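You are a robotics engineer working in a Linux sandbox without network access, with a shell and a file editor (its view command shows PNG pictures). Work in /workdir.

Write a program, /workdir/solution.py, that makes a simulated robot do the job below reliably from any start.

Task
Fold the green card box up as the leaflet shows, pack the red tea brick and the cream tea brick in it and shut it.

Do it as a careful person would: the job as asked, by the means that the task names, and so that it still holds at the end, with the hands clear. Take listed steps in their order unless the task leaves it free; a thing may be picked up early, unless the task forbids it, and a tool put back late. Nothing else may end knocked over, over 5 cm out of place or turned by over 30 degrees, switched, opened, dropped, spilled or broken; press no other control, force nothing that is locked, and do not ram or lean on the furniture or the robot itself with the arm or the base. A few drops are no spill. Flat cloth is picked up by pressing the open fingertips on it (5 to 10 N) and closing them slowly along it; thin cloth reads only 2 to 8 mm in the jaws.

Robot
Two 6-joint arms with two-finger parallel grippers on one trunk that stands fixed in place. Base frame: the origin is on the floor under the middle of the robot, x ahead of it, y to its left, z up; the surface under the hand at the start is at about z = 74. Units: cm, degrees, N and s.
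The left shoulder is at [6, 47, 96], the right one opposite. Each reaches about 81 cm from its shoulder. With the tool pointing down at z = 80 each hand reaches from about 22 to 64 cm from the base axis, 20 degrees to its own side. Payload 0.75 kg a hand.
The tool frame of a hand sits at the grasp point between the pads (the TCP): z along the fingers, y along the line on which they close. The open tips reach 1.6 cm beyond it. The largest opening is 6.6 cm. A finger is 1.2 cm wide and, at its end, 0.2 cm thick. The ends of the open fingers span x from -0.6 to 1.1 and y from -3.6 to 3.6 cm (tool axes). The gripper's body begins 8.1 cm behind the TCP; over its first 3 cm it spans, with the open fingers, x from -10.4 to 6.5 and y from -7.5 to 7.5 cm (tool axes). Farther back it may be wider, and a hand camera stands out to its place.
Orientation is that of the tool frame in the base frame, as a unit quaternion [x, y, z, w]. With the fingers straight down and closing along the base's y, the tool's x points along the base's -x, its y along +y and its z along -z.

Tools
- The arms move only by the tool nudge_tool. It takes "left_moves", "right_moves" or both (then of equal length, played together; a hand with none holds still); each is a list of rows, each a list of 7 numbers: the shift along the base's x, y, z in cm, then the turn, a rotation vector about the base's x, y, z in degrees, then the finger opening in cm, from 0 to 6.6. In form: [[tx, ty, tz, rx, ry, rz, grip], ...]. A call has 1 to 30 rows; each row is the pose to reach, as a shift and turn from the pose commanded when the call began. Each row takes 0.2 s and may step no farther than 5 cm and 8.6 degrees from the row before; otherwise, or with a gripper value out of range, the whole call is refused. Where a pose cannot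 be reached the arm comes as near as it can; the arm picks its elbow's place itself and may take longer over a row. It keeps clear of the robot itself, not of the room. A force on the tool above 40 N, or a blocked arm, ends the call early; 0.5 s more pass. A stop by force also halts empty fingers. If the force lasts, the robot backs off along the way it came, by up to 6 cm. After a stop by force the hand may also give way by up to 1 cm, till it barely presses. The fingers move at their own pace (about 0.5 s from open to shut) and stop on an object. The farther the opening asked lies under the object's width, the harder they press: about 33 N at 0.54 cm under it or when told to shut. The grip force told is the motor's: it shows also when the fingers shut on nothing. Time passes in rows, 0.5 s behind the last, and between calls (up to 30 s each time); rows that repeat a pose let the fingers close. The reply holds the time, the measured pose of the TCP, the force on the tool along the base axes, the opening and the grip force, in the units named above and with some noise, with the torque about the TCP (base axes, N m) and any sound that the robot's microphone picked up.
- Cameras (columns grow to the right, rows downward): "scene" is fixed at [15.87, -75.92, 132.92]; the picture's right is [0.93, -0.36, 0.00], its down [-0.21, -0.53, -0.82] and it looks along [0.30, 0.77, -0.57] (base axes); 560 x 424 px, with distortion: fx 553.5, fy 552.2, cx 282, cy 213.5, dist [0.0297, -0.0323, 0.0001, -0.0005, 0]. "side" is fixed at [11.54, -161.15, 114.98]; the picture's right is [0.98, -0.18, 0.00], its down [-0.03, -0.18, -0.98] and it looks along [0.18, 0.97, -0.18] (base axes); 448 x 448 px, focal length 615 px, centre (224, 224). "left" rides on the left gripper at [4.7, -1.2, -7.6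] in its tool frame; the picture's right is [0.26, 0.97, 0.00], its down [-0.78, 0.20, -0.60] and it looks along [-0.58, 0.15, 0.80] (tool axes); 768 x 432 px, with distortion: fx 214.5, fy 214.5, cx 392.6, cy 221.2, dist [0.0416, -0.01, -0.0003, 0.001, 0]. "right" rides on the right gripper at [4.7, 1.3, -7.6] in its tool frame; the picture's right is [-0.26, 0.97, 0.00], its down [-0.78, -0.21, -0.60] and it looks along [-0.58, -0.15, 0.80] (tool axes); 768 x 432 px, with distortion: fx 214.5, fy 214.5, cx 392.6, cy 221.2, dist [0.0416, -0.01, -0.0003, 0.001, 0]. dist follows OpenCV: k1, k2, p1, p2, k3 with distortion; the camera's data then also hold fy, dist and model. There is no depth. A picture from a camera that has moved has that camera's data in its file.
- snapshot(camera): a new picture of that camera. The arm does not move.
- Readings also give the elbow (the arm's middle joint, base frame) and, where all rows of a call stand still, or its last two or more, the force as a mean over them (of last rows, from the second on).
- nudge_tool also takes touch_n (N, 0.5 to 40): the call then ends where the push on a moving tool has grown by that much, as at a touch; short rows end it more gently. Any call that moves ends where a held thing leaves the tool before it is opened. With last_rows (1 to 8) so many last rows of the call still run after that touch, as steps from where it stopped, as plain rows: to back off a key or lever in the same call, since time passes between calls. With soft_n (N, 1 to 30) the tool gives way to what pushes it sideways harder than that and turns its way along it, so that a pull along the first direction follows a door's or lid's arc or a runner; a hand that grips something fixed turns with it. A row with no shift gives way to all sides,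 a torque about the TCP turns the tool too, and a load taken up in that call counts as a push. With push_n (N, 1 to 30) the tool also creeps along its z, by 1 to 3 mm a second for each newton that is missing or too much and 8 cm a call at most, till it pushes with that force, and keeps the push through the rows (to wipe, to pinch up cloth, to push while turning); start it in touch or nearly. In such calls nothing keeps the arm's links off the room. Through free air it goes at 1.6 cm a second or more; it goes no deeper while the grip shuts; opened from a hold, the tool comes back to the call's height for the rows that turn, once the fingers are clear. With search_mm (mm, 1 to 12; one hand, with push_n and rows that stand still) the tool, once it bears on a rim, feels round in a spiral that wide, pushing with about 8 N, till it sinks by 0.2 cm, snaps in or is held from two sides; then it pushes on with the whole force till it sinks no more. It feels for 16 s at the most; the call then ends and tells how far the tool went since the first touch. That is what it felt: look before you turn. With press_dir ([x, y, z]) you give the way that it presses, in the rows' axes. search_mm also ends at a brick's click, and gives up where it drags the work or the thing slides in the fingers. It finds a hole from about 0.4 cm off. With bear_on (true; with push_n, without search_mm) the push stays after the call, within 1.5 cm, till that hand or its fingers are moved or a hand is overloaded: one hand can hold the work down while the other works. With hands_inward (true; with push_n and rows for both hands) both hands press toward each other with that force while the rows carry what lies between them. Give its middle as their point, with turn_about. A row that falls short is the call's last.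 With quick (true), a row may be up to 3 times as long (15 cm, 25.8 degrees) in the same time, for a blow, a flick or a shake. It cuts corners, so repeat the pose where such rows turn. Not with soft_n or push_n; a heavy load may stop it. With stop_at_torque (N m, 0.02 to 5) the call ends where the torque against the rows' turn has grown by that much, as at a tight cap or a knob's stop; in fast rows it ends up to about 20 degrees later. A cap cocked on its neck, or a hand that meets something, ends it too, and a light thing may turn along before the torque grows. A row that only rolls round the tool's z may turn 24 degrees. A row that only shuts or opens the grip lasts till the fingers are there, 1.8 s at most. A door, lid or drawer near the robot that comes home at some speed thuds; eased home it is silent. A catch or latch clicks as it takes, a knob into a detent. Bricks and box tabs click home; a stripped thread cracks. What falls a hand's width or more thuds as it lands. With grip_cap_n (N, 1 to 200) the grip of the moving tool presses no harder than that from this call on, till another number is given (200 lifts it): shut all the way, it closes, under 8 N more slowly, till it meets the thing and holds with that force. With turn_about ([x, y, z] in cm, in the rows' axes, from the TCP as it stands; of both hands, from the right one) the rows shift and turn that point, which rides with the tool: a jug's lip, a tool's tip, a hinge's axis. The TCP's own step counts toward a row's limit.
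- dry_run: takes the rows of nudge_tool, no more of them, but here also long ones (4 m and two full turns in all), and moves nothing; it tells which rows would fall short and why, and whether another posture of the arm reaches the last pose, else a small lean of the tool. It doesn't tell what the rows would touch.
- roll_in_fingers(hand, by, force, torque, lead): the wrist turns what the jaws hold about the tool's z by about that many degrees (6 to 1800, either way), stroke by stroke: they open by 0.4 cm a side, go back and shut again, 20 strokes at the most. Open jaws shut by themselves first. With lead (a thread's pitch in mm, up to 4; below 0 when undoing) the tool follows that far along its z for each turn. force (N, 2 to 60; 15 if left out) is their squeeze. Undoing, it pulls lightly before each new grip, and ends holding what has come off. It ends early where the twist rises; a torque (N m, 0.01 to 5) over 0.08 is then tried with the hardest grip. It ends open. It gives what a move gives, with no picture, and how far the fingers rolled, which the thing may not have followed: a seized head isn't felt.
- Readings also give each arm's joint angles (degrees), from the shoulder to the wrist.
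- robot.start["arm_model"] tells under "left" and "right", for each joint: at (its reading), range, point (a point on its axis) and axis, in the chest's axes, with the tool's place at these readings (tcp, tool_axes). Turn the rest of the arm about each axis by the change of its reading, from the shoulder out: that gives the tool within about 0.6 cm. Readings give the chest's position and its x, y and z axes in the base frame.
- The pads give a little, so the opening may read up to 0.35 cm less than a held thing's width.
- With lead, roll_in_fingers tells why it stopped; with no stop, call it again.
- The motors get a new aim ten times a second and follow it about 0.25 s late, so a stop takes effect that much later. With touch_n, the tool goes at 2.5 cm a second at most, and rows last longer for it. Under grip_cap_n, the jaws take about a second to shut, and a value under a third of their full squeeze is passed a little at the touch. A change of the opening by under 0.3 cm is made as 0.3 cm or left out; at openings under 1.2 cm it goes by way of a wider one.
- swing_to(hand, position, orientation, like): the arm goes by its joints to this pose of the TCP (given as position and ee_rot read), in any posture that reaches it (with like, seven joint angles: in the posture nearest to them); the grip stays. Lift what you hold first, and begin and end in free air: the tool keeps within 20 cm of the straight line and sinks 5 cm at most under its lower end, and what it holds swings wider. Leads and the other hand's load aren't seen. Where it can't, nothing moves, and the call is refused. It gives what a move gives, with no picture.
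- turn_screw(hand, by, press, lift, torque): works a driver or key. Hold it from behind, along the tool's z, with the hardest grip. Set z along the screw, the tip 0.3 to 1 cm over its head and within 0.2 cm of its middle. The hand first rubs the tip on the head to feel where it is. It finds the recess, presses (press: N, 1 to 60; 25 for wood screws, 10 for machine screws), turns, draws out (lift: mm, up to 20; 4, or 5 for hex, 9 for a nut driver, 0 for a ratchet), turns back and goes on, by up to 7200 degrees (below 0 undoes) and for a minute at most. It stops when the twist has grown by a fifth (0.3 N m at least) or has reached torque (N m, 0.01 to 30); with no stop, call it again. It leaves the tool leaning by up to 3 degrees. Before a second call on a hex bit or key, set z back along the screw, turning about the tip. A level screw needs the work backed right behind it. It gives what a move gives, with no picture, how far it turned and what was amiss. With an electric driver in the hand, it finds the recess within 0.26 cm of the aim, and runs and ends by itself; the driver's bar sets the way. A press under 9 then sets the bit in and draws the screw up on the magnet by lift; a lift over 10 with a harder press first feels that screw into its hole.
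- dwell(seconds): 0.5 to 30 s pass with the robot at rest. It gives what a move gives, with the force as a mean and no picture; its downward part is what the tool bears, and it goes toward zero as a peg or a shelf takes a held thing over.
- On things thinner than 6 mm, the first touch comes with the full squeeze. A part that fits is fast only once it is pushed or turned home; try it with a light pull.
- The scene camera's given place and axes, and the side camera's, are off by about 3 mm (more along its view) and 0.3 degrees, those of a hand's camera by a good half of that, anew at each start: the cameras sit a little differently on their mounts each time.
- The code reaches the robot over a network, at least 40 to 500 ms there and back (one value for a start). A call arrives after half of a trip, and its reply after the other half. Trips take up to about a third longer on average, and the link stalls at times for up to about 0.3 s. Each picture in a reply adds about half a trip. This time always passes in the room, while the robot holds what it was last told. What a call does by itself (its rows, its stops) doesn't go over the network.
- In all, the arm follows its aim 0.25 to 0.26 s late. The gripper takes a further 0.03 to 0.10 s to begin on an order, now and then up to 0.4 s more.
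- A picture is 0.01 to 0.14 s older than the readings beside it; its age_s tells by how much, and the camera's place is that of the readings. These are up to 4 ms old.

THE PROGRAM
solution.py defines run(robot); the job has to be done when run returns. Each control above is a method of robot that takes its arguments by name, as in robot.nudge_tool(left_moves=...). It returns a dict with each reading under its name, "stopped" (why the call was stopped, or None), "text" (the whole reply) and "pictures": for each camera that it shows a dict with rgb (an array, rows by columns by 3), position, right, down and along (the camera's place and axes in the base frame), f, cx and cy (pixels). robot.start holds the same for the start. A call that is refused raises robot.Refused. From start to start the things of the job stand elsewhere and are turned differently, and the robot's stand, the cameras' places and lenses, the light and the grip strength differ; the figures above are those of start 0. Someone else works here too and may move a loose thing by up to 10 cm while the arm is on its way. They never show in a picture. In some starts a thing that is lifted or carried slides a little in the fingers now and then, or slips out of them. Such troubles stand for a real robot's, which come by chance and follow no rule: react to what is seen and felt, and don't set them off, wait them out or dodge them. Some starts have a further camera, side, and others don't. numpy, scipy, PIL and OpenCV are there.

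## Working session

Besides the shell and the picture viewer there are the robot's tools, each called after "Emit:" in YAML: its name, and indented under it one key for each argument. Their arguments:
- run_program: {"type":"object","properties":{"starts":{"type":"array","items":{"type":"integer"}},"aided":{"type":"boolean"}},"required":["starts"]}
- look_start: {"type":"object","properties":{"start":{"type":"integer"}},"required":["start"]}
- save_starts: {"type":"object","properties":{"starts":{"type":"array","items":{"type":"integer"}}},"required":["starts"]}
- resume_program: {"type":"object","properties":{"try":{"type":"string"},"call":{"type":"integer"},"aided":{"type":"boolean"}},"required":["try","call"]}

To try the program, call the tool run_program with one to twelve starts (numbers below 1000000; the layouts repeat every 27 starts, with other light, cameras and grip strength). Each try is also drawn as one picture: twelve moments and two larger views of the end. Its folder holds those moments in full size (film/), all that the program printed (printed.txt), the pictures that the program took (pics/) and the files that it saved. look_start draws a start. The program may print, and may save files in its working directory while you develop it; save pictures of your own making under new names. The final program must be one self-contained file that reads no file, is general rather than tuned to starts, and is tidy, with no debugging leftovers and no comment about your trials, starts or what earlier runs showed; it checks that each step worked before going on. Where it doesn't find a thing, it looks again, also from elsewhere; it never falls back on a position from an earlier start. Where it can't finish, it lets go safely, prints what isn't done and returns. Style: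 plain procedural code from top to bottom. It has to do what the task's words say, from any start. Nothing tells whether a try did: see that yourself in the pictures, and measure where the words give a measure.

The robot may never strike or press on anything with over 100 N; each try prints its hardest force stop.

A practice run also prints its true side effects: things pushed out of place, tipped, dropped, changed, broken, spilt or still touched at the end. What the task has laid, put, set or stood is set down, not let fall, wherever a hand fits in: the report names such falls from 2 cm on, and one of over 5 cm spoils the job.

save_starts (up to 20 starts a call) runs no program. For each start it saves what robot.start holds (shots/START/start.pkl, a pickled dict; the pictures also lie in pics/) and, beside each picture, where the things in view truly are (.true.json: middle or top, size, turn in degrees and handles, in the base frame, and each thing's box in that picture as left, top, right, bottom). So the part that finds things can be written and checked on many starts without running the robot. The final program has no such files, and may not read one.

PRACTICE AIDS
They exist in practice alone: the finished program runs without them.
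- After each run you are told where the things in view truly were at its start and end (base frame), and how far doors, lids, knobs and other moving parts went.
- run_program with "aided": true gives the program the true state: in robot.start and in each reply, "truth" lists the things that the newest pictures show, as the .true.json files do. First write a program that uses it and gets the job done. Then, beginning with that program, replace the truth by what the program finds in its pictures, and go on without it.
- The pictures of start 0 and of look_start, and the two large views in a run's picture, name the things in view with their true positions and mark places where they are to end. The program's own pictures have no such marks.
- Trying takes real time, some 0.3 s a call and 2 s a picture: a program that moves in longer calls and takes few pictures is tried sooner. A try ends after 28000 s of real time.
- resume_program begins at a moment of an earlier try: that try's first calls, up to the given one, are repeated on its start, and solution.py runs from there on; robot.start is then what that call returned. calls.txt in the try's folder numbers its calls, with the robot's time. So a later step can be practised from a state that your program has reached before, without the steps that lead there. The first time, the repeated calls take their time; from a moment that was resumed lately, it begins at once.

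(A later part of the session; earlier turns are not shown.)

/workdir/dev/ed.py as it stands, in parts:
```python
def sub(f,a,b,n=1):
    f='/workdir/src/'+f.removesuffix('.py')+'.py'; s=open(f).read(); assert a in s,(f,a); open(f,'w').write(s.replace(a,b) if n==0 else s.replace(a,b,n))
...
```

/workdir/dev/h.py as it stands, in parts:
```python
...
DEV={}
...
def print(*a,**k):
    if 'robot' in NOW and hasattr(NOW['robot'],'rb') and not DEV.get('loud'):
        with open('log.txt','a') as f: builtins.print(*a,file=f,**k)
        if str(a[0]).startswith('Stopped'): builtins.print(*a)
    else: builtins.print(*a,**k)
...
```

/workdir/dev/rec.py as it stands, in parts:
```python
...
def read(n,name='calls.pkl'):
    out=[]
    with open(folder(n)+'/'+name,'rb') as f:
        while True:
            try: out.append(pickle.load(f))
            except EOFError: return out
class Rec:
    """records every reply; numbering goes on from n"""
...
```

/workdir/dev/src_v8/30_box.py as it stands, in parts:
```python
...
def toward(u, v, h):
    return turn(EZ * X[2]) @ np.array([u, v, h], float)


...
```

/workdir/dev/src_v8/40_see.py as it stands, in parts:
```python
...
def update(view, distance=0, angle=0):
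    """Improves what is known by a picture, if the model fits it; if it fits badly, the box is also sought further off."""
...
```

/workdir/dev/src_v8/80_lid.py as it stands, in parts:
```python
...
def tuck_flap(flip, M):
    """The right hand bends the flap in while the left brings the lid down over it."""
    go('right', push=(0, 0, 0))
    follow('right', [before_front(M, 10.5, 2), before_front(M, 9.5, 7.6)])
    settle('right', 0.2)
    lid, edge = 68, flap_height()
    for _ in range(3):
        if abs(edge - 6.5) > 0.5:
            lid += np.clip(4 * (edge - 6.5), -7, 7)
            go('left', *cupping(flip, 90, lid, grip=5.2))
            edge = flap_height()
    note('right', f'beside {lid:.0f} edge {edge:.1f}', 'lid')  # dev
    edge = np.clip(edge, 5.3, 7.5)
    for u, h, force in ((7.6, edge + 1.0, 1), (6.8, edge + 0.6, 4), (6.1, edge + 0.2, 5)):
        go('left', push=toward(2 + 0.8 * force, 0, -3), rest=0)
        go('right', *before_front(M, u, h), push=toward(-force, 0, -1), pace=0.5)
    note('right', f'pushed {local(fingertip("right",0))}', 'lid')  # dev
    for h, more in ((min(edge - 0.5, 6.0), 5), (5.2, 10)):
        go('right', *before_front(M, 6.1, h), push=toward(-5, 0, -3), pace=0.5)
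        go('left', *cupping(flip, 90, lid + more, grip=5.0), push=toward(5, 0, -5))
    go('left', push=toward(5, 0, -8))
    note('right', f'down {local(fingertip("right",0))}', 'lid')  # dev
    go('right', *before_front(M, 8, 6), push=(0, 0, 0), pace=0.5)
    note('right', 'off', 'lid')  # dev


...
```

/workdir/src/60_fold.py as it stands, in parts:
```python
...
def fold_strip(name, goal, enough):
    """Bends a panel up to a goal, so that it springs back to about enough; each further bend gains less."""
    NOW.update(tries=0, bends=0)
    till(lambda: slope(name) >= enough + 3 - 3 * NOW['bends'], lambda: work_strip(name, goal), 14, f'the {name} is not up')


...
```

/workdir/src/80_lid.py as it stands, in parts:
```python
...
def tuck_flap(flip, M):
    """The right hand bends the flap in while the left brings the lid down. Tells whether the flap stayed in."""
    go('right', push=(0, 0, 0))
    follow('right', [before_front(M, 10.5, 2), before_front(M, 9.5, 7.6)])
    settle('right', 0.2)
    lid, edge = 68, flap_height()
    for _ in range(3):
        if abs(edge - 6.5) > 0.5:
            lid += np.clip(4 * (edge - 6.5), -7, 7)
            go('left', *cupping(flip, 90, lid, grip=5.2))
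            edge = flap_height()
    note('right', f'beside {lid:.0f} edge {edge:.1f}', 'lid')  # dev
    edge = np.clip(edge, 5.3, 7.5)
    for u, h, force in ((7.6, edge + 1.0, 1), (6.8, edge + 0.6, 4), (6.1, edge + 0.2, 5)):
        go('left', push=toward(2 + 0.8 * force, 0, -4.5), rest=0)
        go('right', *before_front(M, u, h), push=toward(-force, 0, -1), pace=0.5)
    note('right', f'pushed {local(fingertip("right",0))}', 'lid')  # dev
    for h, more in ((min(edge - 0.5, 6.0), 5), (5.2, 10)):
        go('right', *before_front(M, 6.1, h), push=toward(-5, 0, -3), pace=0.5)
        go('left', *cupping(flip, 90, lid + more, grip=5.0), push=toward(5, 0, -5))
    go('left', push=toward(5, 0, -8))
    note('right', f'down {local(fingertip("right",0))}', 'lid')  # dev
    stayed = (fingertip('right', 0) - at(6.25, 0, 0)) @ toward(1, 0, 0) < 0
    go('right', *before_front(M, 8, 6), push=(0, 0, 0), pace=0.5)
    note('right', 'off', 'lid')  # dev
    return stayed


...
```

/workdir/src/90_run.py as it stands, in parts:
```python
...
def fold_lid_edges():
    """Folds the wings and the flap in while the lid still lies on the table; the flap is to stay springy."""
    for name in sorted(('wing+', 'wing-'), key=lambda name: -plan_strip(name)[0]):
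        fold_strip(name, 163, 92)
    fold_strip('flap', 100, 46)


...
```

```bash
cd /workdir && python3 - <<'E'
import sys; sys.path.insert(0,'dev')
from ed import sub
sub('src/80_lid.py',"toward(2 + 0.8 * force, 0, -4.5)","toward(2 + 0.8 * force, 0, -3)")
sub('src/90_run.py',"fold_strip('flap', 100, 46)","fold_strip('flap', 116, 54)")
E
grep mark runs/089_start128/log.txt runs/089_start134/log.txt; awk '/mark fold the wings/,/mark raise/' runs/089_start134/log.txt; cat dev/ed.py; cat dev/rec.py
```

```text
runs/089_start128/log.txt:== mark find the things call 0
runs/089_start128/log.txt:== mark make room call 32
runs/089_start128/log.txt:== mark fold the sides up call 32
runs/089_start128/log.txt:== mark fold the ears in call 181
runs/089_start128/log.txt:== mark make the front wall call 266
runs/089_start128/log.txt:== mark fold the wings and the flap call 370
runs/089_start128/log.txt:== mark raise the back wall call 564
runs/089_start128/log.txt:== mark pack the red brick call 606
runs/089_start128/log.txt:== mark pack the cream brick call 638
runs/089_start128/log.txt:== mark shut the lid call 662
runs/089_start134/log.txt:== mark find the things call 0
runs/089_start134/log.txt:== mark make room call 33
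runs/089_start134/log.txt:== mark fold the sides up call 33
runs/089_start134/log.txt:== mark fold the ears in call 156
runs/089_start134/log.txt:== mark make the front wall call 246
runs/089_start134/log.txt:== mark fold the wings and the flap call 379
runs/089_start134/log.txt:== mark raise the back wall call 578
runs/089_start134/log.txt:== mark pack the red brick call 621
runs/089_start134/log.txt:== mark pack the cream brick call 655
runs/089_start134/log.txt:== mark shut the lid call 697
== mark fold the wings and the flap call 379
#382 l 146/161
#397 prise wing+ rest 0 a 1.2 lean -3.9 span 4.55 got (4.18, -0.28)->2.11 f 0.1
#402 l 155/172
#418 prise wing+ rest 1 a 1.3 lean -3.6 span 4.61 got (4.27, -0.26)->1.84 f 0.2
#423 l 146/168 w+=18
#431 prise wing+ rest 18 a 2.3 lean -1.4 span 5.49 got (5.6, -0.15)->3.1 f 0.0
#436 l 148/162 w+=58
#438 l 150/162 at(40.5,5.1,-50)
#440 l 141/156
#446 bend wing+ rest 58 g 2.23 f 0.0 tips [-18.49   3.6    0.2 ] [-18.49   5.73   0.86] want 163
#451 l 146/161 w+=91
#453 l 152/165
#455 l 142/155
#461 bend wing+ rest 91 g 2.16 f 0.0 tips [-18.45   3.59   0.2 ] [-18.45   5.66   0.83] want 163
#466 l 187/204 w+=96
#468 l 181/194
slide [ 40.39   4.49 -48.52] -> [ 44.   7. -70.] left side- (-1, 0)
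#470 l 182/195 at(40.4,4.4,-48)
#477 l 181/190 at(44.0,6.9,-70)
#479 l 219/268
#493 prise wing- rest 0 a 1.2 lean -3.5 span 4.55 got (3.85, -0.24)->2.95 f 19.0
#498 l 231/260 w-=15
#506 prise wing- rest 15 a 2.1 lean -1.4 span 5.35 got (5.06, -0.15)->2.9 f 0.6
#511 l 207/246 w-=52
#513 l 261/321
#515 l 201/248
#520 bend wing- rest 53 g 1.96 f 0.1 tips [-18.69  -4.23   0.11] [-18.7   -6.09   0.72] want 163
#525 l 277/296 at(45.0,6.7,-72) w-=89
#527 l 314/381
#529 l 56/56
#534 bend wing- rest 90 g 2.02 f 0.0 tips [-18.72  -4.04   0.12] [-18.73  -5.96   0.74] want 163
#539 l 83/101 w-=95
#541 l 286/345
#543 l 63/68
#558 prise flap rest 0 a 1.2 lean -4.3 span 4.40 got (3.55, -0.24)->2.97 f 18.4
#563 l 84/91 at(45.8,6.4,-72) flap=15
#571 prise flap rest 15 a 2.1 lean -1.4 span 5.22 got (4.88, -0.09)->3.22 f 0.1
#576 l 63/69 flap=51
#578 l 138/167
== mark raise the back wall call 578
def sub(f,a,b,n=1):
    f='/workdir/src/'+f.removesuffix('.py')+'.py'; s=open(f).read(); assert a in s,(f,a); open(f,'w').write(s.replace(a,b) if n==0 else s.replace(a,b,n))
def cut(f,a,b,new):
    f='/workdir/src/'+f.removesuffix('.py')+'.py'; s=open(f).read(); i=s.index(a); j=s.index(b,i+1) if b else len(s); open(f,'w').write(s[:i]+new+s[j:])
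import pickle,glob,os,json,sys,io,cv2,numpy as np,time
def pack(r):
    r=dict(r)
    if r.get('pictures'): r['pictures']={k:dict(v,rgb=cv2.imencode('.png',v['rgb'],[cv2.IMWRITE_PNG_COMPRESSION,1])[1]) for k,v in r['pictures'].items()}
    return r
def unpack(r):
    r=dict(r)
    if r.get('pictures'): r['pictures']={k:dict(v,rgb=cv2.imdecode(v['rgb'],1)) for k,v in r['pictures'].items()}
    return r
def folder(n):
    n=str(n).split('_'); return sorted(glob.glob(f'/workdir/runs/{int(n[0]):03d}_start'+(n[1] if n[1:] else '*')))[0]
def read(n,name='calls.pkl'):
    out=[]
    with open(folder(n)+'/'+name,'rb') as f:
        while True:
            try: out.append(pickle.load(f))
            except EOFError: return out
class Rec:
    """records every reply; numbering goes on from n"""
    def __init__(s,robot,n=0):
        s.rb=robot; s.Refused=robot.Refused; s.n=n; s.f=open('calls.pkl','wb'); s.start=robot.start
        for k in range(n): s.keep(('old',{},{}))
        s.keep(('start',{},pack(s.start)))
    def keep(s,x): pickle.dump(x,s.f); s.f.flush()
    def __getattr__(s,name):
        def call(**kw):
            r=getattr(s.rb,name)(**kw); s.n+=1; s.last=r; s.keep((name,kw,pack(r))); return r
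        return callTraceback (most recent call last):
  File "<stdin>", line 3, in <module>
  File "/workdir/dev/ed.py", line 2, in sub
    f='/workdir/src/'+f.removesuffix('.py')+'.py'; s=open(f).read(); assert a in s,(f,a); open(f,'w').write(s.replace(a,b) if n==0 else s.replace(a,b,n))
                                                     ~~~~^^^
FileNotFoundError: [Errno 2] No such file or directory: '/workdir/src/src/80_lid.py'
```

```bash
cd /workdir && python3 - <<'E'
import sys; sys.path.insert(0,'dev')
from ed import sub
sub('80_lid',"toward(2 + 0.8 * force, 0, -4.5)","toward(2 + 0.8 * force, 0, -3)")
sub('90_run',"fold_strip('flap', 100, 46)","fold_strip('flap', 116, 54)")
E
cat > solution.py <<'E'
import sys; sys.path.insert(0,'/workdir/dev')
import h, numpy as np
def run(robot):
    p=np.array(robot.start['left_position'])
    best=None
    for key,n in (('89_134',578),('89_128',564)):
        c=[c for c in h.read(key)[:n+1] if 'left_position' in c[2]][-1][2]
        d=np.linalg.norm(np.array(c['left_position'])-p)+np.linalg.norm(np.array(c['right_position'])-robot.start['right_position'])
        if best is None or d<best[0]: best=(d,key,n)
    print(best)
    h.DEV.update(resume=best[1:], then=lambda: h.fold_strip('flap',116,54), first='raise', loud=False)
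    h.run(h.Rec(robot))
E
```

```text
(no output)
```

Emit:
resume_program:
  try: "089_start134"
  call: 578
  aided: true

```text
start 134: the program ran to its end; ended at 1532 s after 189 calls; force stops 0; side effects: none; picture: runs/092_start134/film.png
truly, at the start (base frame, cm): green card box middle [34.7, 14.0, 74.1], turned 62.0 degrees; tea brick middle [53.5, -14.7, 74.8], turned 51.0 degrees; green card box inside top [34.5, 14.0, 74.3], turned 62.0 degrees; tea brick middle [62.1, 17.1, 74.8], turned 142.0 degrees; green card box right side middle [39.3, 22.5, 74.1], turned to 0.0 degrees (shut 90.0, open 0.0); green card box right back ear middle [31.5, 26.7, 74.1], turned to 0.0 degrees (shut 90.0, open 0.0); green card box back wall middle [26.8, 18.2, 74.1], turned to -0.0 degrees (shut 90.0, open 0.0); green card box right front ear middle [47.4, 18.1, 74.1], turned to -0.0 degrees (shut 90.0, open 0.0); green card box front wall middle [42.6, 9.7, 74.1], turned to -0.0 degrees (shut 90.0, open 0.0); green card box right lid wing middle [23.3, 30.1, 74.1], turned to 0.0 degrees (shut 90.0, open 0.0); green card box wall top middle [44.7, 8.5, 74.1], turned to 0.0 degrees (shut 90.0, open 0.0); green card box lid middle [19.4, 22.3, 74.1], turned to 0.0 degrees (shut 90.0, open 0.0); green card box left side middle [30.1, 5.4, 74.1], turned to 0.0 degrees (shut 90.0, open 0.0); green card box left back ear middle [22.3, 9.7, 74.1], turned to 0.0 degrees (shut 90.0, open 0.0); green card box inner wall middle [46.8, 7.4, 74.1], turned to 0.0 degrees (shut 90.0, open 0.0); green card box left front ear middle [38.1, 1.1, 74.1], turned to -0.0 degrees (shut 90.0, open 0.0)
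truly, at the end (base frame, cm): green card box middle [43.6, 4.7, 74.1], turned 26.0 degrees; tea brick middle [41.8, 8.5, 75.1], turned 26.0 degrees; green card box inside top [43.5, 4.8, 74.3], turned 26.0 degrees; tea brick middle [44.4, 3.0, 75.1], turned -156.0 degrees; green card box back wall middle [40.5, 11.0, 76.2], turned to 87.1 degrees (shut 90.0, open 0.0); green card box left back ear middle [35.9, 8.3, 76.2], turned to 89.4 degrees (shut 90.0, open 0.0); green card box right back ear middle [45.5, 12.9, 76.2], turned to 89.3 degrees (shut 90.0, open 0.0); box leaflet middle [61.1, 42.6, 87.3], turned -53.0 degrees; green card box lid middle [43.3, 5.3, 77.9], turned to 95.7 degrees (shut 90.0, open 0.0); green card box left lid wing middle [36.9, 2.1, 76.4], turned to 93.3 degrees (shut 90.0, open 0.0); green card box left front ear middle [41.8, -3.5, 76.2], turned to 89.5 degrees (shut 90.0, open 0.0); green card box right lid wing middle [49.7, 8.2, 76.4], turned to 94.3 degrees (shut 90.0, open 0.0); green card box left side middle [36.7, 1.4, 76.2], turned to 89.7 degrees (shut 90.0, open 0.0); green card box right side middle [50.5, 8.0, 76.2], turned to 89.7 degrees (shut 90.0, open 0.0); green card box wall top middle [46.4, -1.3, 78.3], turned to 80.2 degrees (shut 90.0, open 0.0); green card box front wall middle [46.6, -1.6, 76.2], turned to 89.4 degrees (shut 90.0, open 0.0)
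truly, parts that move: green card box right side turns from 90 (shut) to 0 (open) degrees: 0 at the start, 0 to 137.1 on the way, 89.7 at the end; green card box right back ear turns from 90 (shut) to 0 (open) degrees: 0 at the start, -5.9 to 146.1 on the way, 89.3 at the end; green card box back wall turns from 90 (shut) to 0 (open) degrees: -0 at the start, -1 to 90.7 on the way, 87.1 at the end; green card box right front ear turns from 90 (shut) to 0 (open) degrees: -0 at the start, -5.9 to 146.3 on the way, 89.5 at the end; green card box front wall turns from 90 (shut) to 0 (open) degrees: -0 at the start, -2.7 to 93.8 on the way, 89.4 at the end; green card box right lid wing turns from 90 (shut) to 0 (open) degrees: 0 at the start, 0 to 158.7 on the way, 94.3 at the end; green card box wall top turns from 90 (shut) to 0 (open) degrees: 0 at the start, -0.2 to 104.7 on the way, 80.2 at the end; green card box lid turns from 90 (shut) to 0 (open) degrees: 0 at the start, -0.4 to 95.8 on the way, 95.7 at the end
(np.float64(0.04999999999999598), '89_134', 578)
```

```bash
cd /workdir && cat runs/092_start134/log.txt | cut -c1-200
```

```text
#580 l 60/67 d(0.6,-0.0,-0.3) at(45.9,6.3,-72) top=79[83] inner=100[97] flap=50 s+=88 be+=87 w+=95 s-=88 be-=87 w-=94
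#585 bend flap rest 51 g 3.35 f 0.2 tips [-20.38  -0.3    0.19] [-23.3   -0.28   1.84] want 116 is 114
#590 l 62/66 flap=67
#592 l 135/169
== mark raise the back wall call 592
slide [ 46.19   6.04 -72.02] -> [ 46.   9. -70.] left side- (1, 0)
#594 l 83/99 front=89 fe+=90 fe-=90
#601 l 66/82 at(46.0,9.1,-70)
#604 r 175/188 d(0.8,-0.1,-0.2)
#609 l 110/123
#617 lift lid g 0.18 is nan/11/62
#622 l 120/140 flap=64[66]
#624 l 154/171 back=25
#627 back up is 91/16/nan
#634 l 175/202 back=46 lid=6[0] w-=94
== mark pack the red brick call 634
#638 brick red 0.90 [ 53.9 -14.9  51. ] d(0.4,-0.2,0)
slide [ 46.01   9.55 -70.79] -> [ 42.   1. -55.] left side- (-1, 10)
#641 l 155/161
#648 l 162/171 at(41.9,1.0,-55)
#651 r 170/186 d(0.6,-0.2,-0.7)
carry red [ 53.9 -14.9  51. ] -> [40.22  3.33 34.29] right (-1, 10, 0) 1.4
#653 brick red 0.91 [ 54.  -14.9  51. ] d(0.5,-0.2,0)
grasp 4.34
#669 brick red 0.76 [40.1  3.3 35. ] d(0.7,-0.1,0)
#671 r 178/203
== mark pack the cream brick call 671
#674 brick cream 0.92 [ 62.7  17.  142. ] d(0.6,-0.1,0)
drag cream [ 0 -2  0] left
#681 brick cream 0.95 [ 63.3  14.4 142. ] d(0.5,-0.1,0)
slide [ 41.87   0.95 -55.67] -> [ 44.   5. -65.] right side- (1, 0)
#684 r 199/231
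#691 r 224/260 at(44.2,5.0,-65)
#694 l 156/194
carry cream [ 63.35  14.4  -38.  ] -> [45.12  3.   24.69] left (-1, 25, 0) 0.9
#696 brick cream 0.83 [ 63.3  14.5 142. ] d(0.5,-0.0,0)
grasp 4.34
#708 brick cream 0.91 [ 45.3   2.9 205. ] d(0.8,-0.0,0)
#710 l 142/190 w+=95[100]
== mark shut the lid call 710
#713 r 76/82
#718 l 85/97
#721 back up is 91/15/64
stop gave [ 7.9  -0.19  0.24] [ 7.89 -0.14  0.25]
#727 r 77/84 back=91 lid=67 flap=64[60] be+=90[87] be-=90[87]
#729 r 81/86
#730 beside 71 edge 6.5 is 91/70/64
#737 pushed [ 5.72 -0.21  6.89] is 85/76/91
#743 down [ 5.67 -0.62  4.53] is 86/84/114
#745 off is 86/90/89
#746 r 72/79 unk flap back=86 lid=90 flap=89[82]
#756 pressed is 88/95/84
see_lid [(135, array([87., 94.])), (113, array([87., 85.])), (-13, array([67., 56.]))]
#766 l 140/150 lid=96 flap=84
```

```bash
cd /workdir && cat src/65_carry.py src/75_bricks.py
```

```text
# ---------------------------------------------------------------- moving the box

USUAL = np.array([40, 7, -55.0])  # a pose of the box at which both arms reach it well
STANDS = np.array(block(range(32, 53, 2), range(-5, 20, 2), range(-105, -34, 5)), float)


def apart(a, b):
    """How unlike two poses of the box are, in cm."""
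    return np.linalg.norm((np.array(a) - b) * [1, 1, 0.22], axis=-1)


def with_box_at(pose, function, *arguments):
    """What a function would give if the box stood at another pose."""
    own = X[:3].copy()
    X[:3] = pose
    result = function(*arguments)
    X[:3] = own
    return result


def footing():
    """What the box has to spare toward other things, the table's edge and the robot's stand."""
    points = outline_points(X)[::4]
    return min(gap_to_things(points) - 1.5, on_table(at(-4.5, 0, 0)) - 4, points[:, 0].min() - 12,
               points[points[:, 2] > TABLE + 3, 0].min(initial=99) - PLATE[0] - 1.5)


def route(goal):
    """Poses through which the box can slide to a goal without touching anything, if there are such."""
    start, least = X[:3].copy(), min(footing(), 0) - 0.1
    f = np.linspace(0, 1, int(max(np.linalg.norm((goal - start)[:2]) / 1.5, abs(goal[2] - start[2]) / 5)) + 3)[:, None]
    for aside in sorted(block((0, -3, 3, -7, 7), (0, -3, 3, -7, 7), (0, -12, 12)), key=lambda aside: apart(aside, 0)):
        poses = start + (goal - start) * f + np.sin(np.pi * f) * aside
        if all(with_box_at(pose, footing) > least for pose in poses):
            return poses


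def on_side(name, style, radius=2.1, grip=0.0):
    return astride(name, style, X[ANGLE[name]], radius, grip)


def plan_slide(poses):
    """The room there is for sliding the box through some poses, and the style, hand and side that have most."""
    poses = poses[np.linspace(0, len(poses) - 1, 6).astype(int)]
    plans = [(*best_style(hand, lambda style: [with_box_at(pose, on_side, name, style) for pose in poses]), hand, name)
             for hand in HANDS for name in ('side-', 'side+') if X[ANGLE[name]] > 60]
    return max(plans, key=lambda plan: plan[0])


def slide(goal):
    """Takes the box by a raised side and slides it toward a goal, as far as one grip allows."""
    poses = route(goal)
    while poses is not None and len(poses) > 2 and plan_slide(poses)[0] < 0:
        poses = poses[:-2]
    if poses is None or len(poses) < 3:
        raise GiveUp('the box cannot be moved to where the hands reach it')
    _, style, hand, name = plan_slide(poses)
    print(f'slide {X[:3]} -> {poses[-1]} {hand} {name} {style}')  # dev
    park(other(hand))
    approach(hand, lambda: on_side(name, style, 7.5, 2.6))
    poses = poses + np.linspace(1, 0, len(poses))[:, None] * (X[:3] - poses[0])
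    go(hand, *on_side(name, style, 5.2, 2.6))
    settle(hand, 0.3)
    go(hand, *on_side(name, style, grip=2.6))
    go(hand, grip=0)
    follow(hand, [with_box_at(pose, on_side, name, style) for pose in poses[1:]])
    X[:3] = poses[-1]
    go(hand, grip=2.6)
    go(hand, *on_side(name, style, 7.5, 2.6), pace=2.0)
    look(hand)


def best_pressing(spot, goal):
    """The room there is for pressing on a spot and drawing it to a goal, the two tool poses, and the hand."""
    plans = []
    for hand, tilt, roll in itertools.product(HANDS, range(0, 41, 4), (0, 160, -160)):
        M = leaning(own_way(hand, spot), tilt, roll)
        way = [(p - M @ TIP + EZ * corner((1, tilt)), M, 2.5) for p in (spot, goal)]
        plans.append((min(room(hand, way + [drawn_back(way[0], 2, 4)]), 1.5) - 0.01 * tilt, way, hand))
    return max(plans, key=lambda plan: plan[0])


def drag(hand, way):
    """Presses the fingertips on a flat thing and draws it along."""
    park(other(hand))
    travel(hand, *drawn_back(way[0], 2, 4))
    ARM[hand]['spot'] = TIP
    go(hand, *way[0], push=-EZ * 7)
    go(hand, *way[1], push=-EZ * 7 + unit(way[1][0] - way[0][0]) * 2, pace=1.0)
    go(hand, push=(0, 0, 0), rest=0)
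    go(hand, *drawn_back(way[1], 2, 4))


def drag_card(need):
    """Draws the card, which has no raised side yet, to a place near by where a step has more room, if there is one."""
    best, way, spot = min(need() + 0.4, 1.1) if need() > 0 else -np.inf, None, at(-3, 0, CARD)
    least = min(footing(), 0.5) - 0.1
    for step in sorted(np.array(block(range(-14, 15, 2), range(-14, 15, 2), [0])), key=np.linalg.norm)[1:]:
        cost = 0.03 * np.linalg.norm(step)
        if 1.1 - cost > best and all(with_box_at(X[:3] + step * f, footing) > least for f in (0.5, 1)):
            there = min(with_box_at(X[:3] + step, need), 1.1)
            spare, pressed, hand = best_pressing(spot, spot + step * 1.1) if there - cost > max(best, -0.3) else (0, None, None)
            if spare > 0:
                best, way = there - cost, (hand, pressed, step)
    if way:
        print(f'drag card {way[2]} {way[0]}')  # dev
        drag(*way[:2])
        X[:3] += way[2]
        doubt(slice(0, 3), (1, 1, 3))
        look(way[0], False)
    return bool(way)


def arrange(need, usual, leeway=np.inf):
    """Unless a step has room as it is, moves the box to a pose where it has, as near as can be to the usual one."""
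    for _ in range(5):
        if max(X[ANGLE['side+']], X[ANGLE['side-']]) <= 60:
            if drag_card(need):
                continue
            break
        spare = need()
        best, goal = (min(spare + 0.3, 1) - 0.06 * max(apart(X[:3], usual) - leeway, 0) if spare > 0 else -np.inf), None
        for pose in STANDS[np.argsort(apart(STANDS, usual))]:
            cost = 0.15 + 0.06 * apart(pose, usual)
            if 1 - cost <= best:
                break
            if apart(pose, X[:3]) > 2.5 and with_box_at(pose, footing) > 0.5:
                there = with_box_at(pose, need)
                if there > 0.3 and min(there, 1) - cost > best and route(pose) is not None:
                    best, goal = min(there, 1) - cost, pose
        if goal is None:
            break
        slide(goal)
    if need() < 0:
        raise GiveUp('there is no place for the box where the hands have room')
# ---------------------------------------------------------------- the tea bricks

BEDS = {'red': -2.9, 'cream': 2.2}  # where the bricks' middles go along u
OVER_WALL, OVER_BRICK = 5.8, 4.0  # how high a brick is lifted to go in, and to pass the other one


def spot_brick(hand, colour, middle):
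    """Seeks a brick near some place with a hand's camera, from where that is."""
    view = take(hand)
    score, *place = find_brick(view, colour, find_brick(view, colour, middle, 13, 0.25)[1:3], 1, 0.1)
    report_brick(colour, score, place)  # dev
    if score > 0.48:
        BRICKS[colour] = np.array(place)
    return score > 0.48


def seek_brick(colour, views=()):
    """Picks what looks like a brick in pictures of the whole table, and makes sure of it from close by."""
    BRICKS.pop(colour, None)
    for attempt in range(2):
        guesses = [find_brick(view, colour, (50, 0), 40, 0.25) for view in (views if views and not attempt else overview())]
        for _, x, y, _ in sorted(guesses, key=lambda guess: -guess[0]):
            place = np.array([x, y, TABLE])
            hand = min(HANDS, key=lambda hand: np.linalg.norm(place - ARM[hand]['shoulder']))
            park(other(hand))
            for pose in itertools.islice(viewpoints(hand, place, 20), 1 + attempt):
                travel(hand, *pose)
                if spot_brick(hand, colour, place):
                    return
    raise GiveUp(f'the {colour} brick is not to be seen')


def on_brick(brick, style, grip, lift=0.0):
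    """Tool pose with the fingers on the long sides of a brick (x, y, angle) that is some way above the table."""
    flip, tilt, lean = style
    M = across(heading(brick[2] - 90), lean, (flip, tilt))
    height = 0.4 + corner((flip, tilt)) + abs(np.sin(lean * RAD)) * max(grip, BRICK[1]) / 2
    return np.array([*brick[:2], TABLE + height + lift]) - M @ TIP, M, grip


def brick_outline(brick):
    return np.array(block(np.linspace(-4.5, 4.5, 5), (-2.2, 0, 2.2), [0])) @ turn(EZ * brick[2]).T + [*brick[:2], TABLE]


def carry_path(brick, goal):
    """Places for a brick on its way to a goal, round the lid if that stands up in between."""
    card, f = raised_card(), np.linspace(0, 1, 11)[:, None]
    high = card[card[:, 2] > TABLE + 5.5]
    vias = np.vstack([(brick + goal)[:2] / 2, np.array(block(range(24, 66, 3), range(-30, 45, 3), [0]))[:, :2]])
    legs = np.stack([np.linspace(brick[:2], vias, 6), np.linspace(vias, goal[:2], 6)]).reshape(12, -1, 2)
    clear = (np.linalg.norm(legs[:, :, None] - high[::3, :2], axis=3) - np.minimum(high[::3, 2] - TABLE, 12)).min(2, initial=9)
    clear = np.minimum(clear, gap_to_leaflet(np.c_[legs.reshape(-1, 2), np.full(12 * len(vias), TABLE + 12)]).reshape(12, -1) - 9)
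    lengths = np.linalg.norm(vias - brick[:2], axis=1), np.linalg.norm(vias - goal[:2], axis=1)
    k = np.argmin(sum(lengths) + 30 * np.maximum(min(clear[0, 0], clear[-1, 0], 0) - clear.min(0), 0))
    stops = [0, (lengths[0][k] + 1e-6) / (lengths[0][k] + lengths[1][k] + 2e-6), 1]
    return np.hstack([np.interp(f, stops, [brick[0], vias[k, 0], goal[0]]), np.interp(f, stops, [brick[1], vias[k, 1], goal[1]])])


def carry_way(path, angles, style, lift, grip=0.0):
    """Tool poses from where a brick lies to over its goal: low, but higher by the other brick and near the goal."""
    heights = np.interp(np.linalg.norm(path - path[-1], axis=1), (18, 23), (lift, min(lift, 2.2)))
    for brick in BRICKS.values():
        near = np.array([gap_to_brick(brick, np.array([[*place, TABLE]])) < 8 for place in path])
        if np.linalg.norm(brick[:2] - path[0]) > 3:
            heights[near] = np.maximum(heights[near], OVER_BRICK)
    return [on_brick([*path[0], angles[0]], style, grip)] + [
        on_brick([*place, angle], (*style[:2], lean), grip, height)
        for place, angle, lean, height in zip(path, np.linspace(*angles, len(path)), np.linspace(style[2], 0, len(path)), heights)]


def plan_carry(hand, brick, goal, lift):
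    """The room there is for carrying a brick to a goal, the brick's pose as it is to be taken, and the style."""
    best, path, card = (-np.inf, None, None), carry_path(brick, goal), raised_card()
    card = card[card[:, 2] > TABLE + 5.5]
    for tilt, lean in sorted(itertools.product((0, 10, -10, 18, -18, 25, -25, 32, -32, 38, -38), (0, 8, -8, 14, -14)),
                             key=lambda way: abs(way[0]) + 2.5 * abs(way[1])):
        cost = 0.0007 * tilt ** 2 + 0.03 * abs(lean)
        for flip, half_turn in itertools.product((1, -1), (0, 180)):
            start, style = np.array([*brick[:2], goal[2] + wrap(brick[2] + half_turn - goal[2])]), (flip, tilt, lean)
            most = min(1.5, *(margin(hand, [pose]) / 2 for pose in (on_brick(start, style, 6.6), on_brick(goal, (flip, tilt, 0), 0))))
            if most - cost > best[0]:
                way = carry_way(path, (start[2], goal[2]), style, lift, 5) + [on_brick(goal, (flip, tilt, 0), 5)]
                most = min(most, room(hand, way[::3]), *(gap_to_hand(pose, card) - 0.5 for pose in way))
                best = max(best, (most - cost, start, style), key=lambda plan: plan[0])
    return best


def best_carry(brick, goal, lift):
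    return max([(*plan_carry(hand, brick, goal, lift), hand) for hand in HANDS], key=lambda plan: plan[0])


def take_brick(colour, hand, brick, style):
    """Makes sure of a brick's place from above and takes it by its long sides. Gives that place."""
    park(other(hand))
    travel(hand, *on_brick(brick, style, 6.6, 6))
    if not spot_brick(hand, colour, brick):
        find_again(colour)
    change = BRICKS[colour] - brick
    change[2] = wrap(2 * change[2]) / 2
    if apart(change, 0) > 2.5:
        raise Jam('the brick has been moved')
    brick = brick + change
    if not is_at(hand, on_brick(brick, style, 6.6, 6)):
        travel(hand, *on_brick(brick, style, 6.6, 6))
    go(hand, *on_brick(brick, style, 6.6, 2.5))
    settle(hand, 0.25)
    if not comes_down(hand, on_brick(brick, style, 6.6), 0.8):
        raise Jam('a finger has landed on something')
    go(hand, grip=0, grip_cap_n=20)
    print(f'grasp {opening(hand)}')  # dev
    if not 3.8 < opening(hand) < 4.9:
        raise Jam('the brick is not in the jaws')
    return brick


def comes_down(hand, pose, within, **options):
    go(hand, *pose, pace=0.8, **options)
    return tool(hand)[0][2] < pose[0][2] + within


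def carry(colour, goal, lift, under):
    """Sets a brick down at a goal, on something of some thickness; where it meets something, it is brought back."""
    _, brick, style, hand = best_carry(BRICKS[colour], goal, lift)
    print(f'carry {colour} {brick} -> {goal} {hand} {style} {_:.1f}')  # dev
    brick = take_brick(colour, hand, brick, style)
    way, upright = carry_way(carry_path(brick, goal), (brick[2], goal[2]), style, lift), (*style[:2], 0)
    follow(hand, way[1:], carrying=True)
    settle(hand, 0.15)
    if opening(hand) < 3.8:
        raise Jam('the brick has slipped out')
    free = (comes_down(hand, on_brick(goal, upright, 0, lift / 2), 0.7, carrying=True)
            and comes_down(hand, on_brick(goal, upright, 0, under), 1.2, push=-EZ * 2, carrying=True))
    if free:
        style = upright
    else:
        print('brought back')  # dev
        follow(hand, way[::-1], push=(0, 0, 0), carrying=True)
        goal = brick
    go(hand, grip=BRICK[1] + 0.6, grip_cap_n=200, push=(0, 0, 0))
    BRICKS[colour] = goal
    go(hand, *on_brick(goal, style, BRICK[1] + 0.6, 7), pace=1.0)
    go(hand, grip=6.6)
    if not free:
        raise Jam('something lies where the brick is to go')
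    if not spot_brick(hand, colour, goal):
        find_again(colour)


def can_lie(brick, colour, card):
    """Whether a brick can lie at a place: well on the table, and clear of some card and of all other things."""
    points = brick_outline(brick)
    return (on_table(points).min() > 1 and gap_to_things(points, colour) > 2 and gap_to_brick(brick, card) > 2
            and np.linalg.norm(NOW['floor'] - brick[:2], axis=1).min() > 5)


def draw_near(colour, takers):
    """Draws a brick along the table to where one of some hands can take it, if there is such a place."""
    brick, card = BRICKS[colour], outline_points(X)[::4]
    spot = np.array([*brick[:2], TABLE + BRICK[2]])

    def gap(step):
        return min(gap_to_brick(brick + step, card), gap_to_things(brick_outline(brick + step), colour))

    for step in sorted(np.array(block(range(-12, 13, 2), range(-20, 21, 2), [0])), key=np.linalg.norm)[2:]:
        if (can_lie(brick + step, colour, card) and min(gap(step * f) for f in (0.25, 0.5, 0.75)) > min(gap(0) - 0.1, 1)
                and any(plan_carry(hand, brick + step, brick + step, 1.5)[0] > 0.8 for hand in takers)):
            spare, way, hand = best_pressing(spot, spot + step * 1.1)
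            if spare > 0:
                print(f'drag {colour} {step} {hand}')  # dev
                drag(hand, way)
                BRICKS[colour] = brick + step
                find_again(colour)
                return True
    return False


def find_again(colour):
    """Looks at the place where a brick should be, and all over the table if it is not there."""
    place = np.array([*BRICKS[colour][:2], TABLE])
    hand = min(HANDS, key=lambda hand: np.linalg.norm(place - ARM[hand]['shoulder']))
    park(other(hand))
    for pose in itertools.islice(viewpoints(hand, place, 20), 3):
        travel(hand, *pose)
        if spot_brick(hand, colour, place):
            return
    seek_brick(colour)


def find_bricks():
    for colour in list(BRICKS):
        find_again(colour)


def working_ground():
    """Points of the card, with its sides up, on its way to the usual pose, and of a finger in front of it there."""
    states = [np.r_[pose, state_with({'side+': 85, 'side-': 85})[3:]] for pose in np.linspace(X[:3], USUAL, 7)[1:]]
    return np.vstack([outline_points(state)[::6] for state in states] + [with_box_at(USUAL, at, 18, 0, 0)])


def move_aside(colour):
    """Sets a brick down out of the way of the folding, or draws it to where the right hand can do that."""
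    brick, card = BRICKS[colour], np.vstack([working_ground(), outline_points(X)[::6]])
    takers = [hand for hand in HANDS if plan_carry(hand, brick, brick, 1.5)[0] > 0.1]
    for x, y, _ in sorted(block(range(28, 64, 2), range(-38, 40, 2), [0]), key=lambda place: np.hypot(*(place - brick)[:2])):
        for hand in takers:
            goal = np.array([x, y, own_way(hand, np.array([x, y, 0]))])
            if (np.hypot(*(goal - ARM[hand]['shoulder'])[:2]) < 63 and gap_to_brick(goal, card) > 3
                    and can_lie(goal, colour, card) and plan_carry(hand, brick, goal, 2.4)[0] > 0.1):
                return carry(colour, goal, 2.4, 0)
    if 'right' in takers or not draw_near(colour, ['right']):
        NOW['left lying'].add(colour)


def clear_ground():
    """Takes the bricks out of the way of the folding."""
    NOW['left lying'] = set()
    for colour in sorted(BRICKS, key=lambda colour: BRICKS[colour][1]):
        till(lambda: colour in NOW['left lying'] or gap_to_brick(BRICKS[colour], working_ground()) > 1.5,
             lambda: move_aside(colour), 5, f'the {colour} brick is in the way')


def bed(colour):
    return np.array([*at(BEDS[colour], 0, 0)[:2], X[2] + 90])


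def is_packed(colour):
    """Whether a brick lies in the box, and leaves room for the wings, the flap and the brick still to come."""
    u, v, _ = ((brick_outline(BRICKS[colour]) - at(0, 0, 0)) @ turn(EZ * X[2])).T
    return -6.6 < u.min() and u.max() < (0.3 if 'cream' in BRICKS.keys() - {colour} else 5.3) and np.abs(v).max() < 6.8


def put_in(colour):
    if best_carry(BRICKS[colour], BRICKS[colour], 1.5)[0] < 0.3 and draw_near(colour, HANDS):
        return
    arrange(lambda: best_carry(BRICKS[colour], bed(colour), OVER_WALL)[0], (44, 5, -58))
    hand = best_carry(BRICKS[colour], bed(colour), OVER_WALL)[3]
    park(other(hand))
    look(hand, False)
    if best_carry(BRICKS[colour], bed(colour), OVER_WALL)[0] > -0.2:
        carry(colour, bed(colour), OVER_WALL, CARD)
        look(hand, False)


def pack_brick(colour):
    find_again(colour)
    till(lambda: is_packed(colour), lambda: put_in(colour), 7, f'the {colour} brick is not in the box')
    del BRICKS[colour]
```

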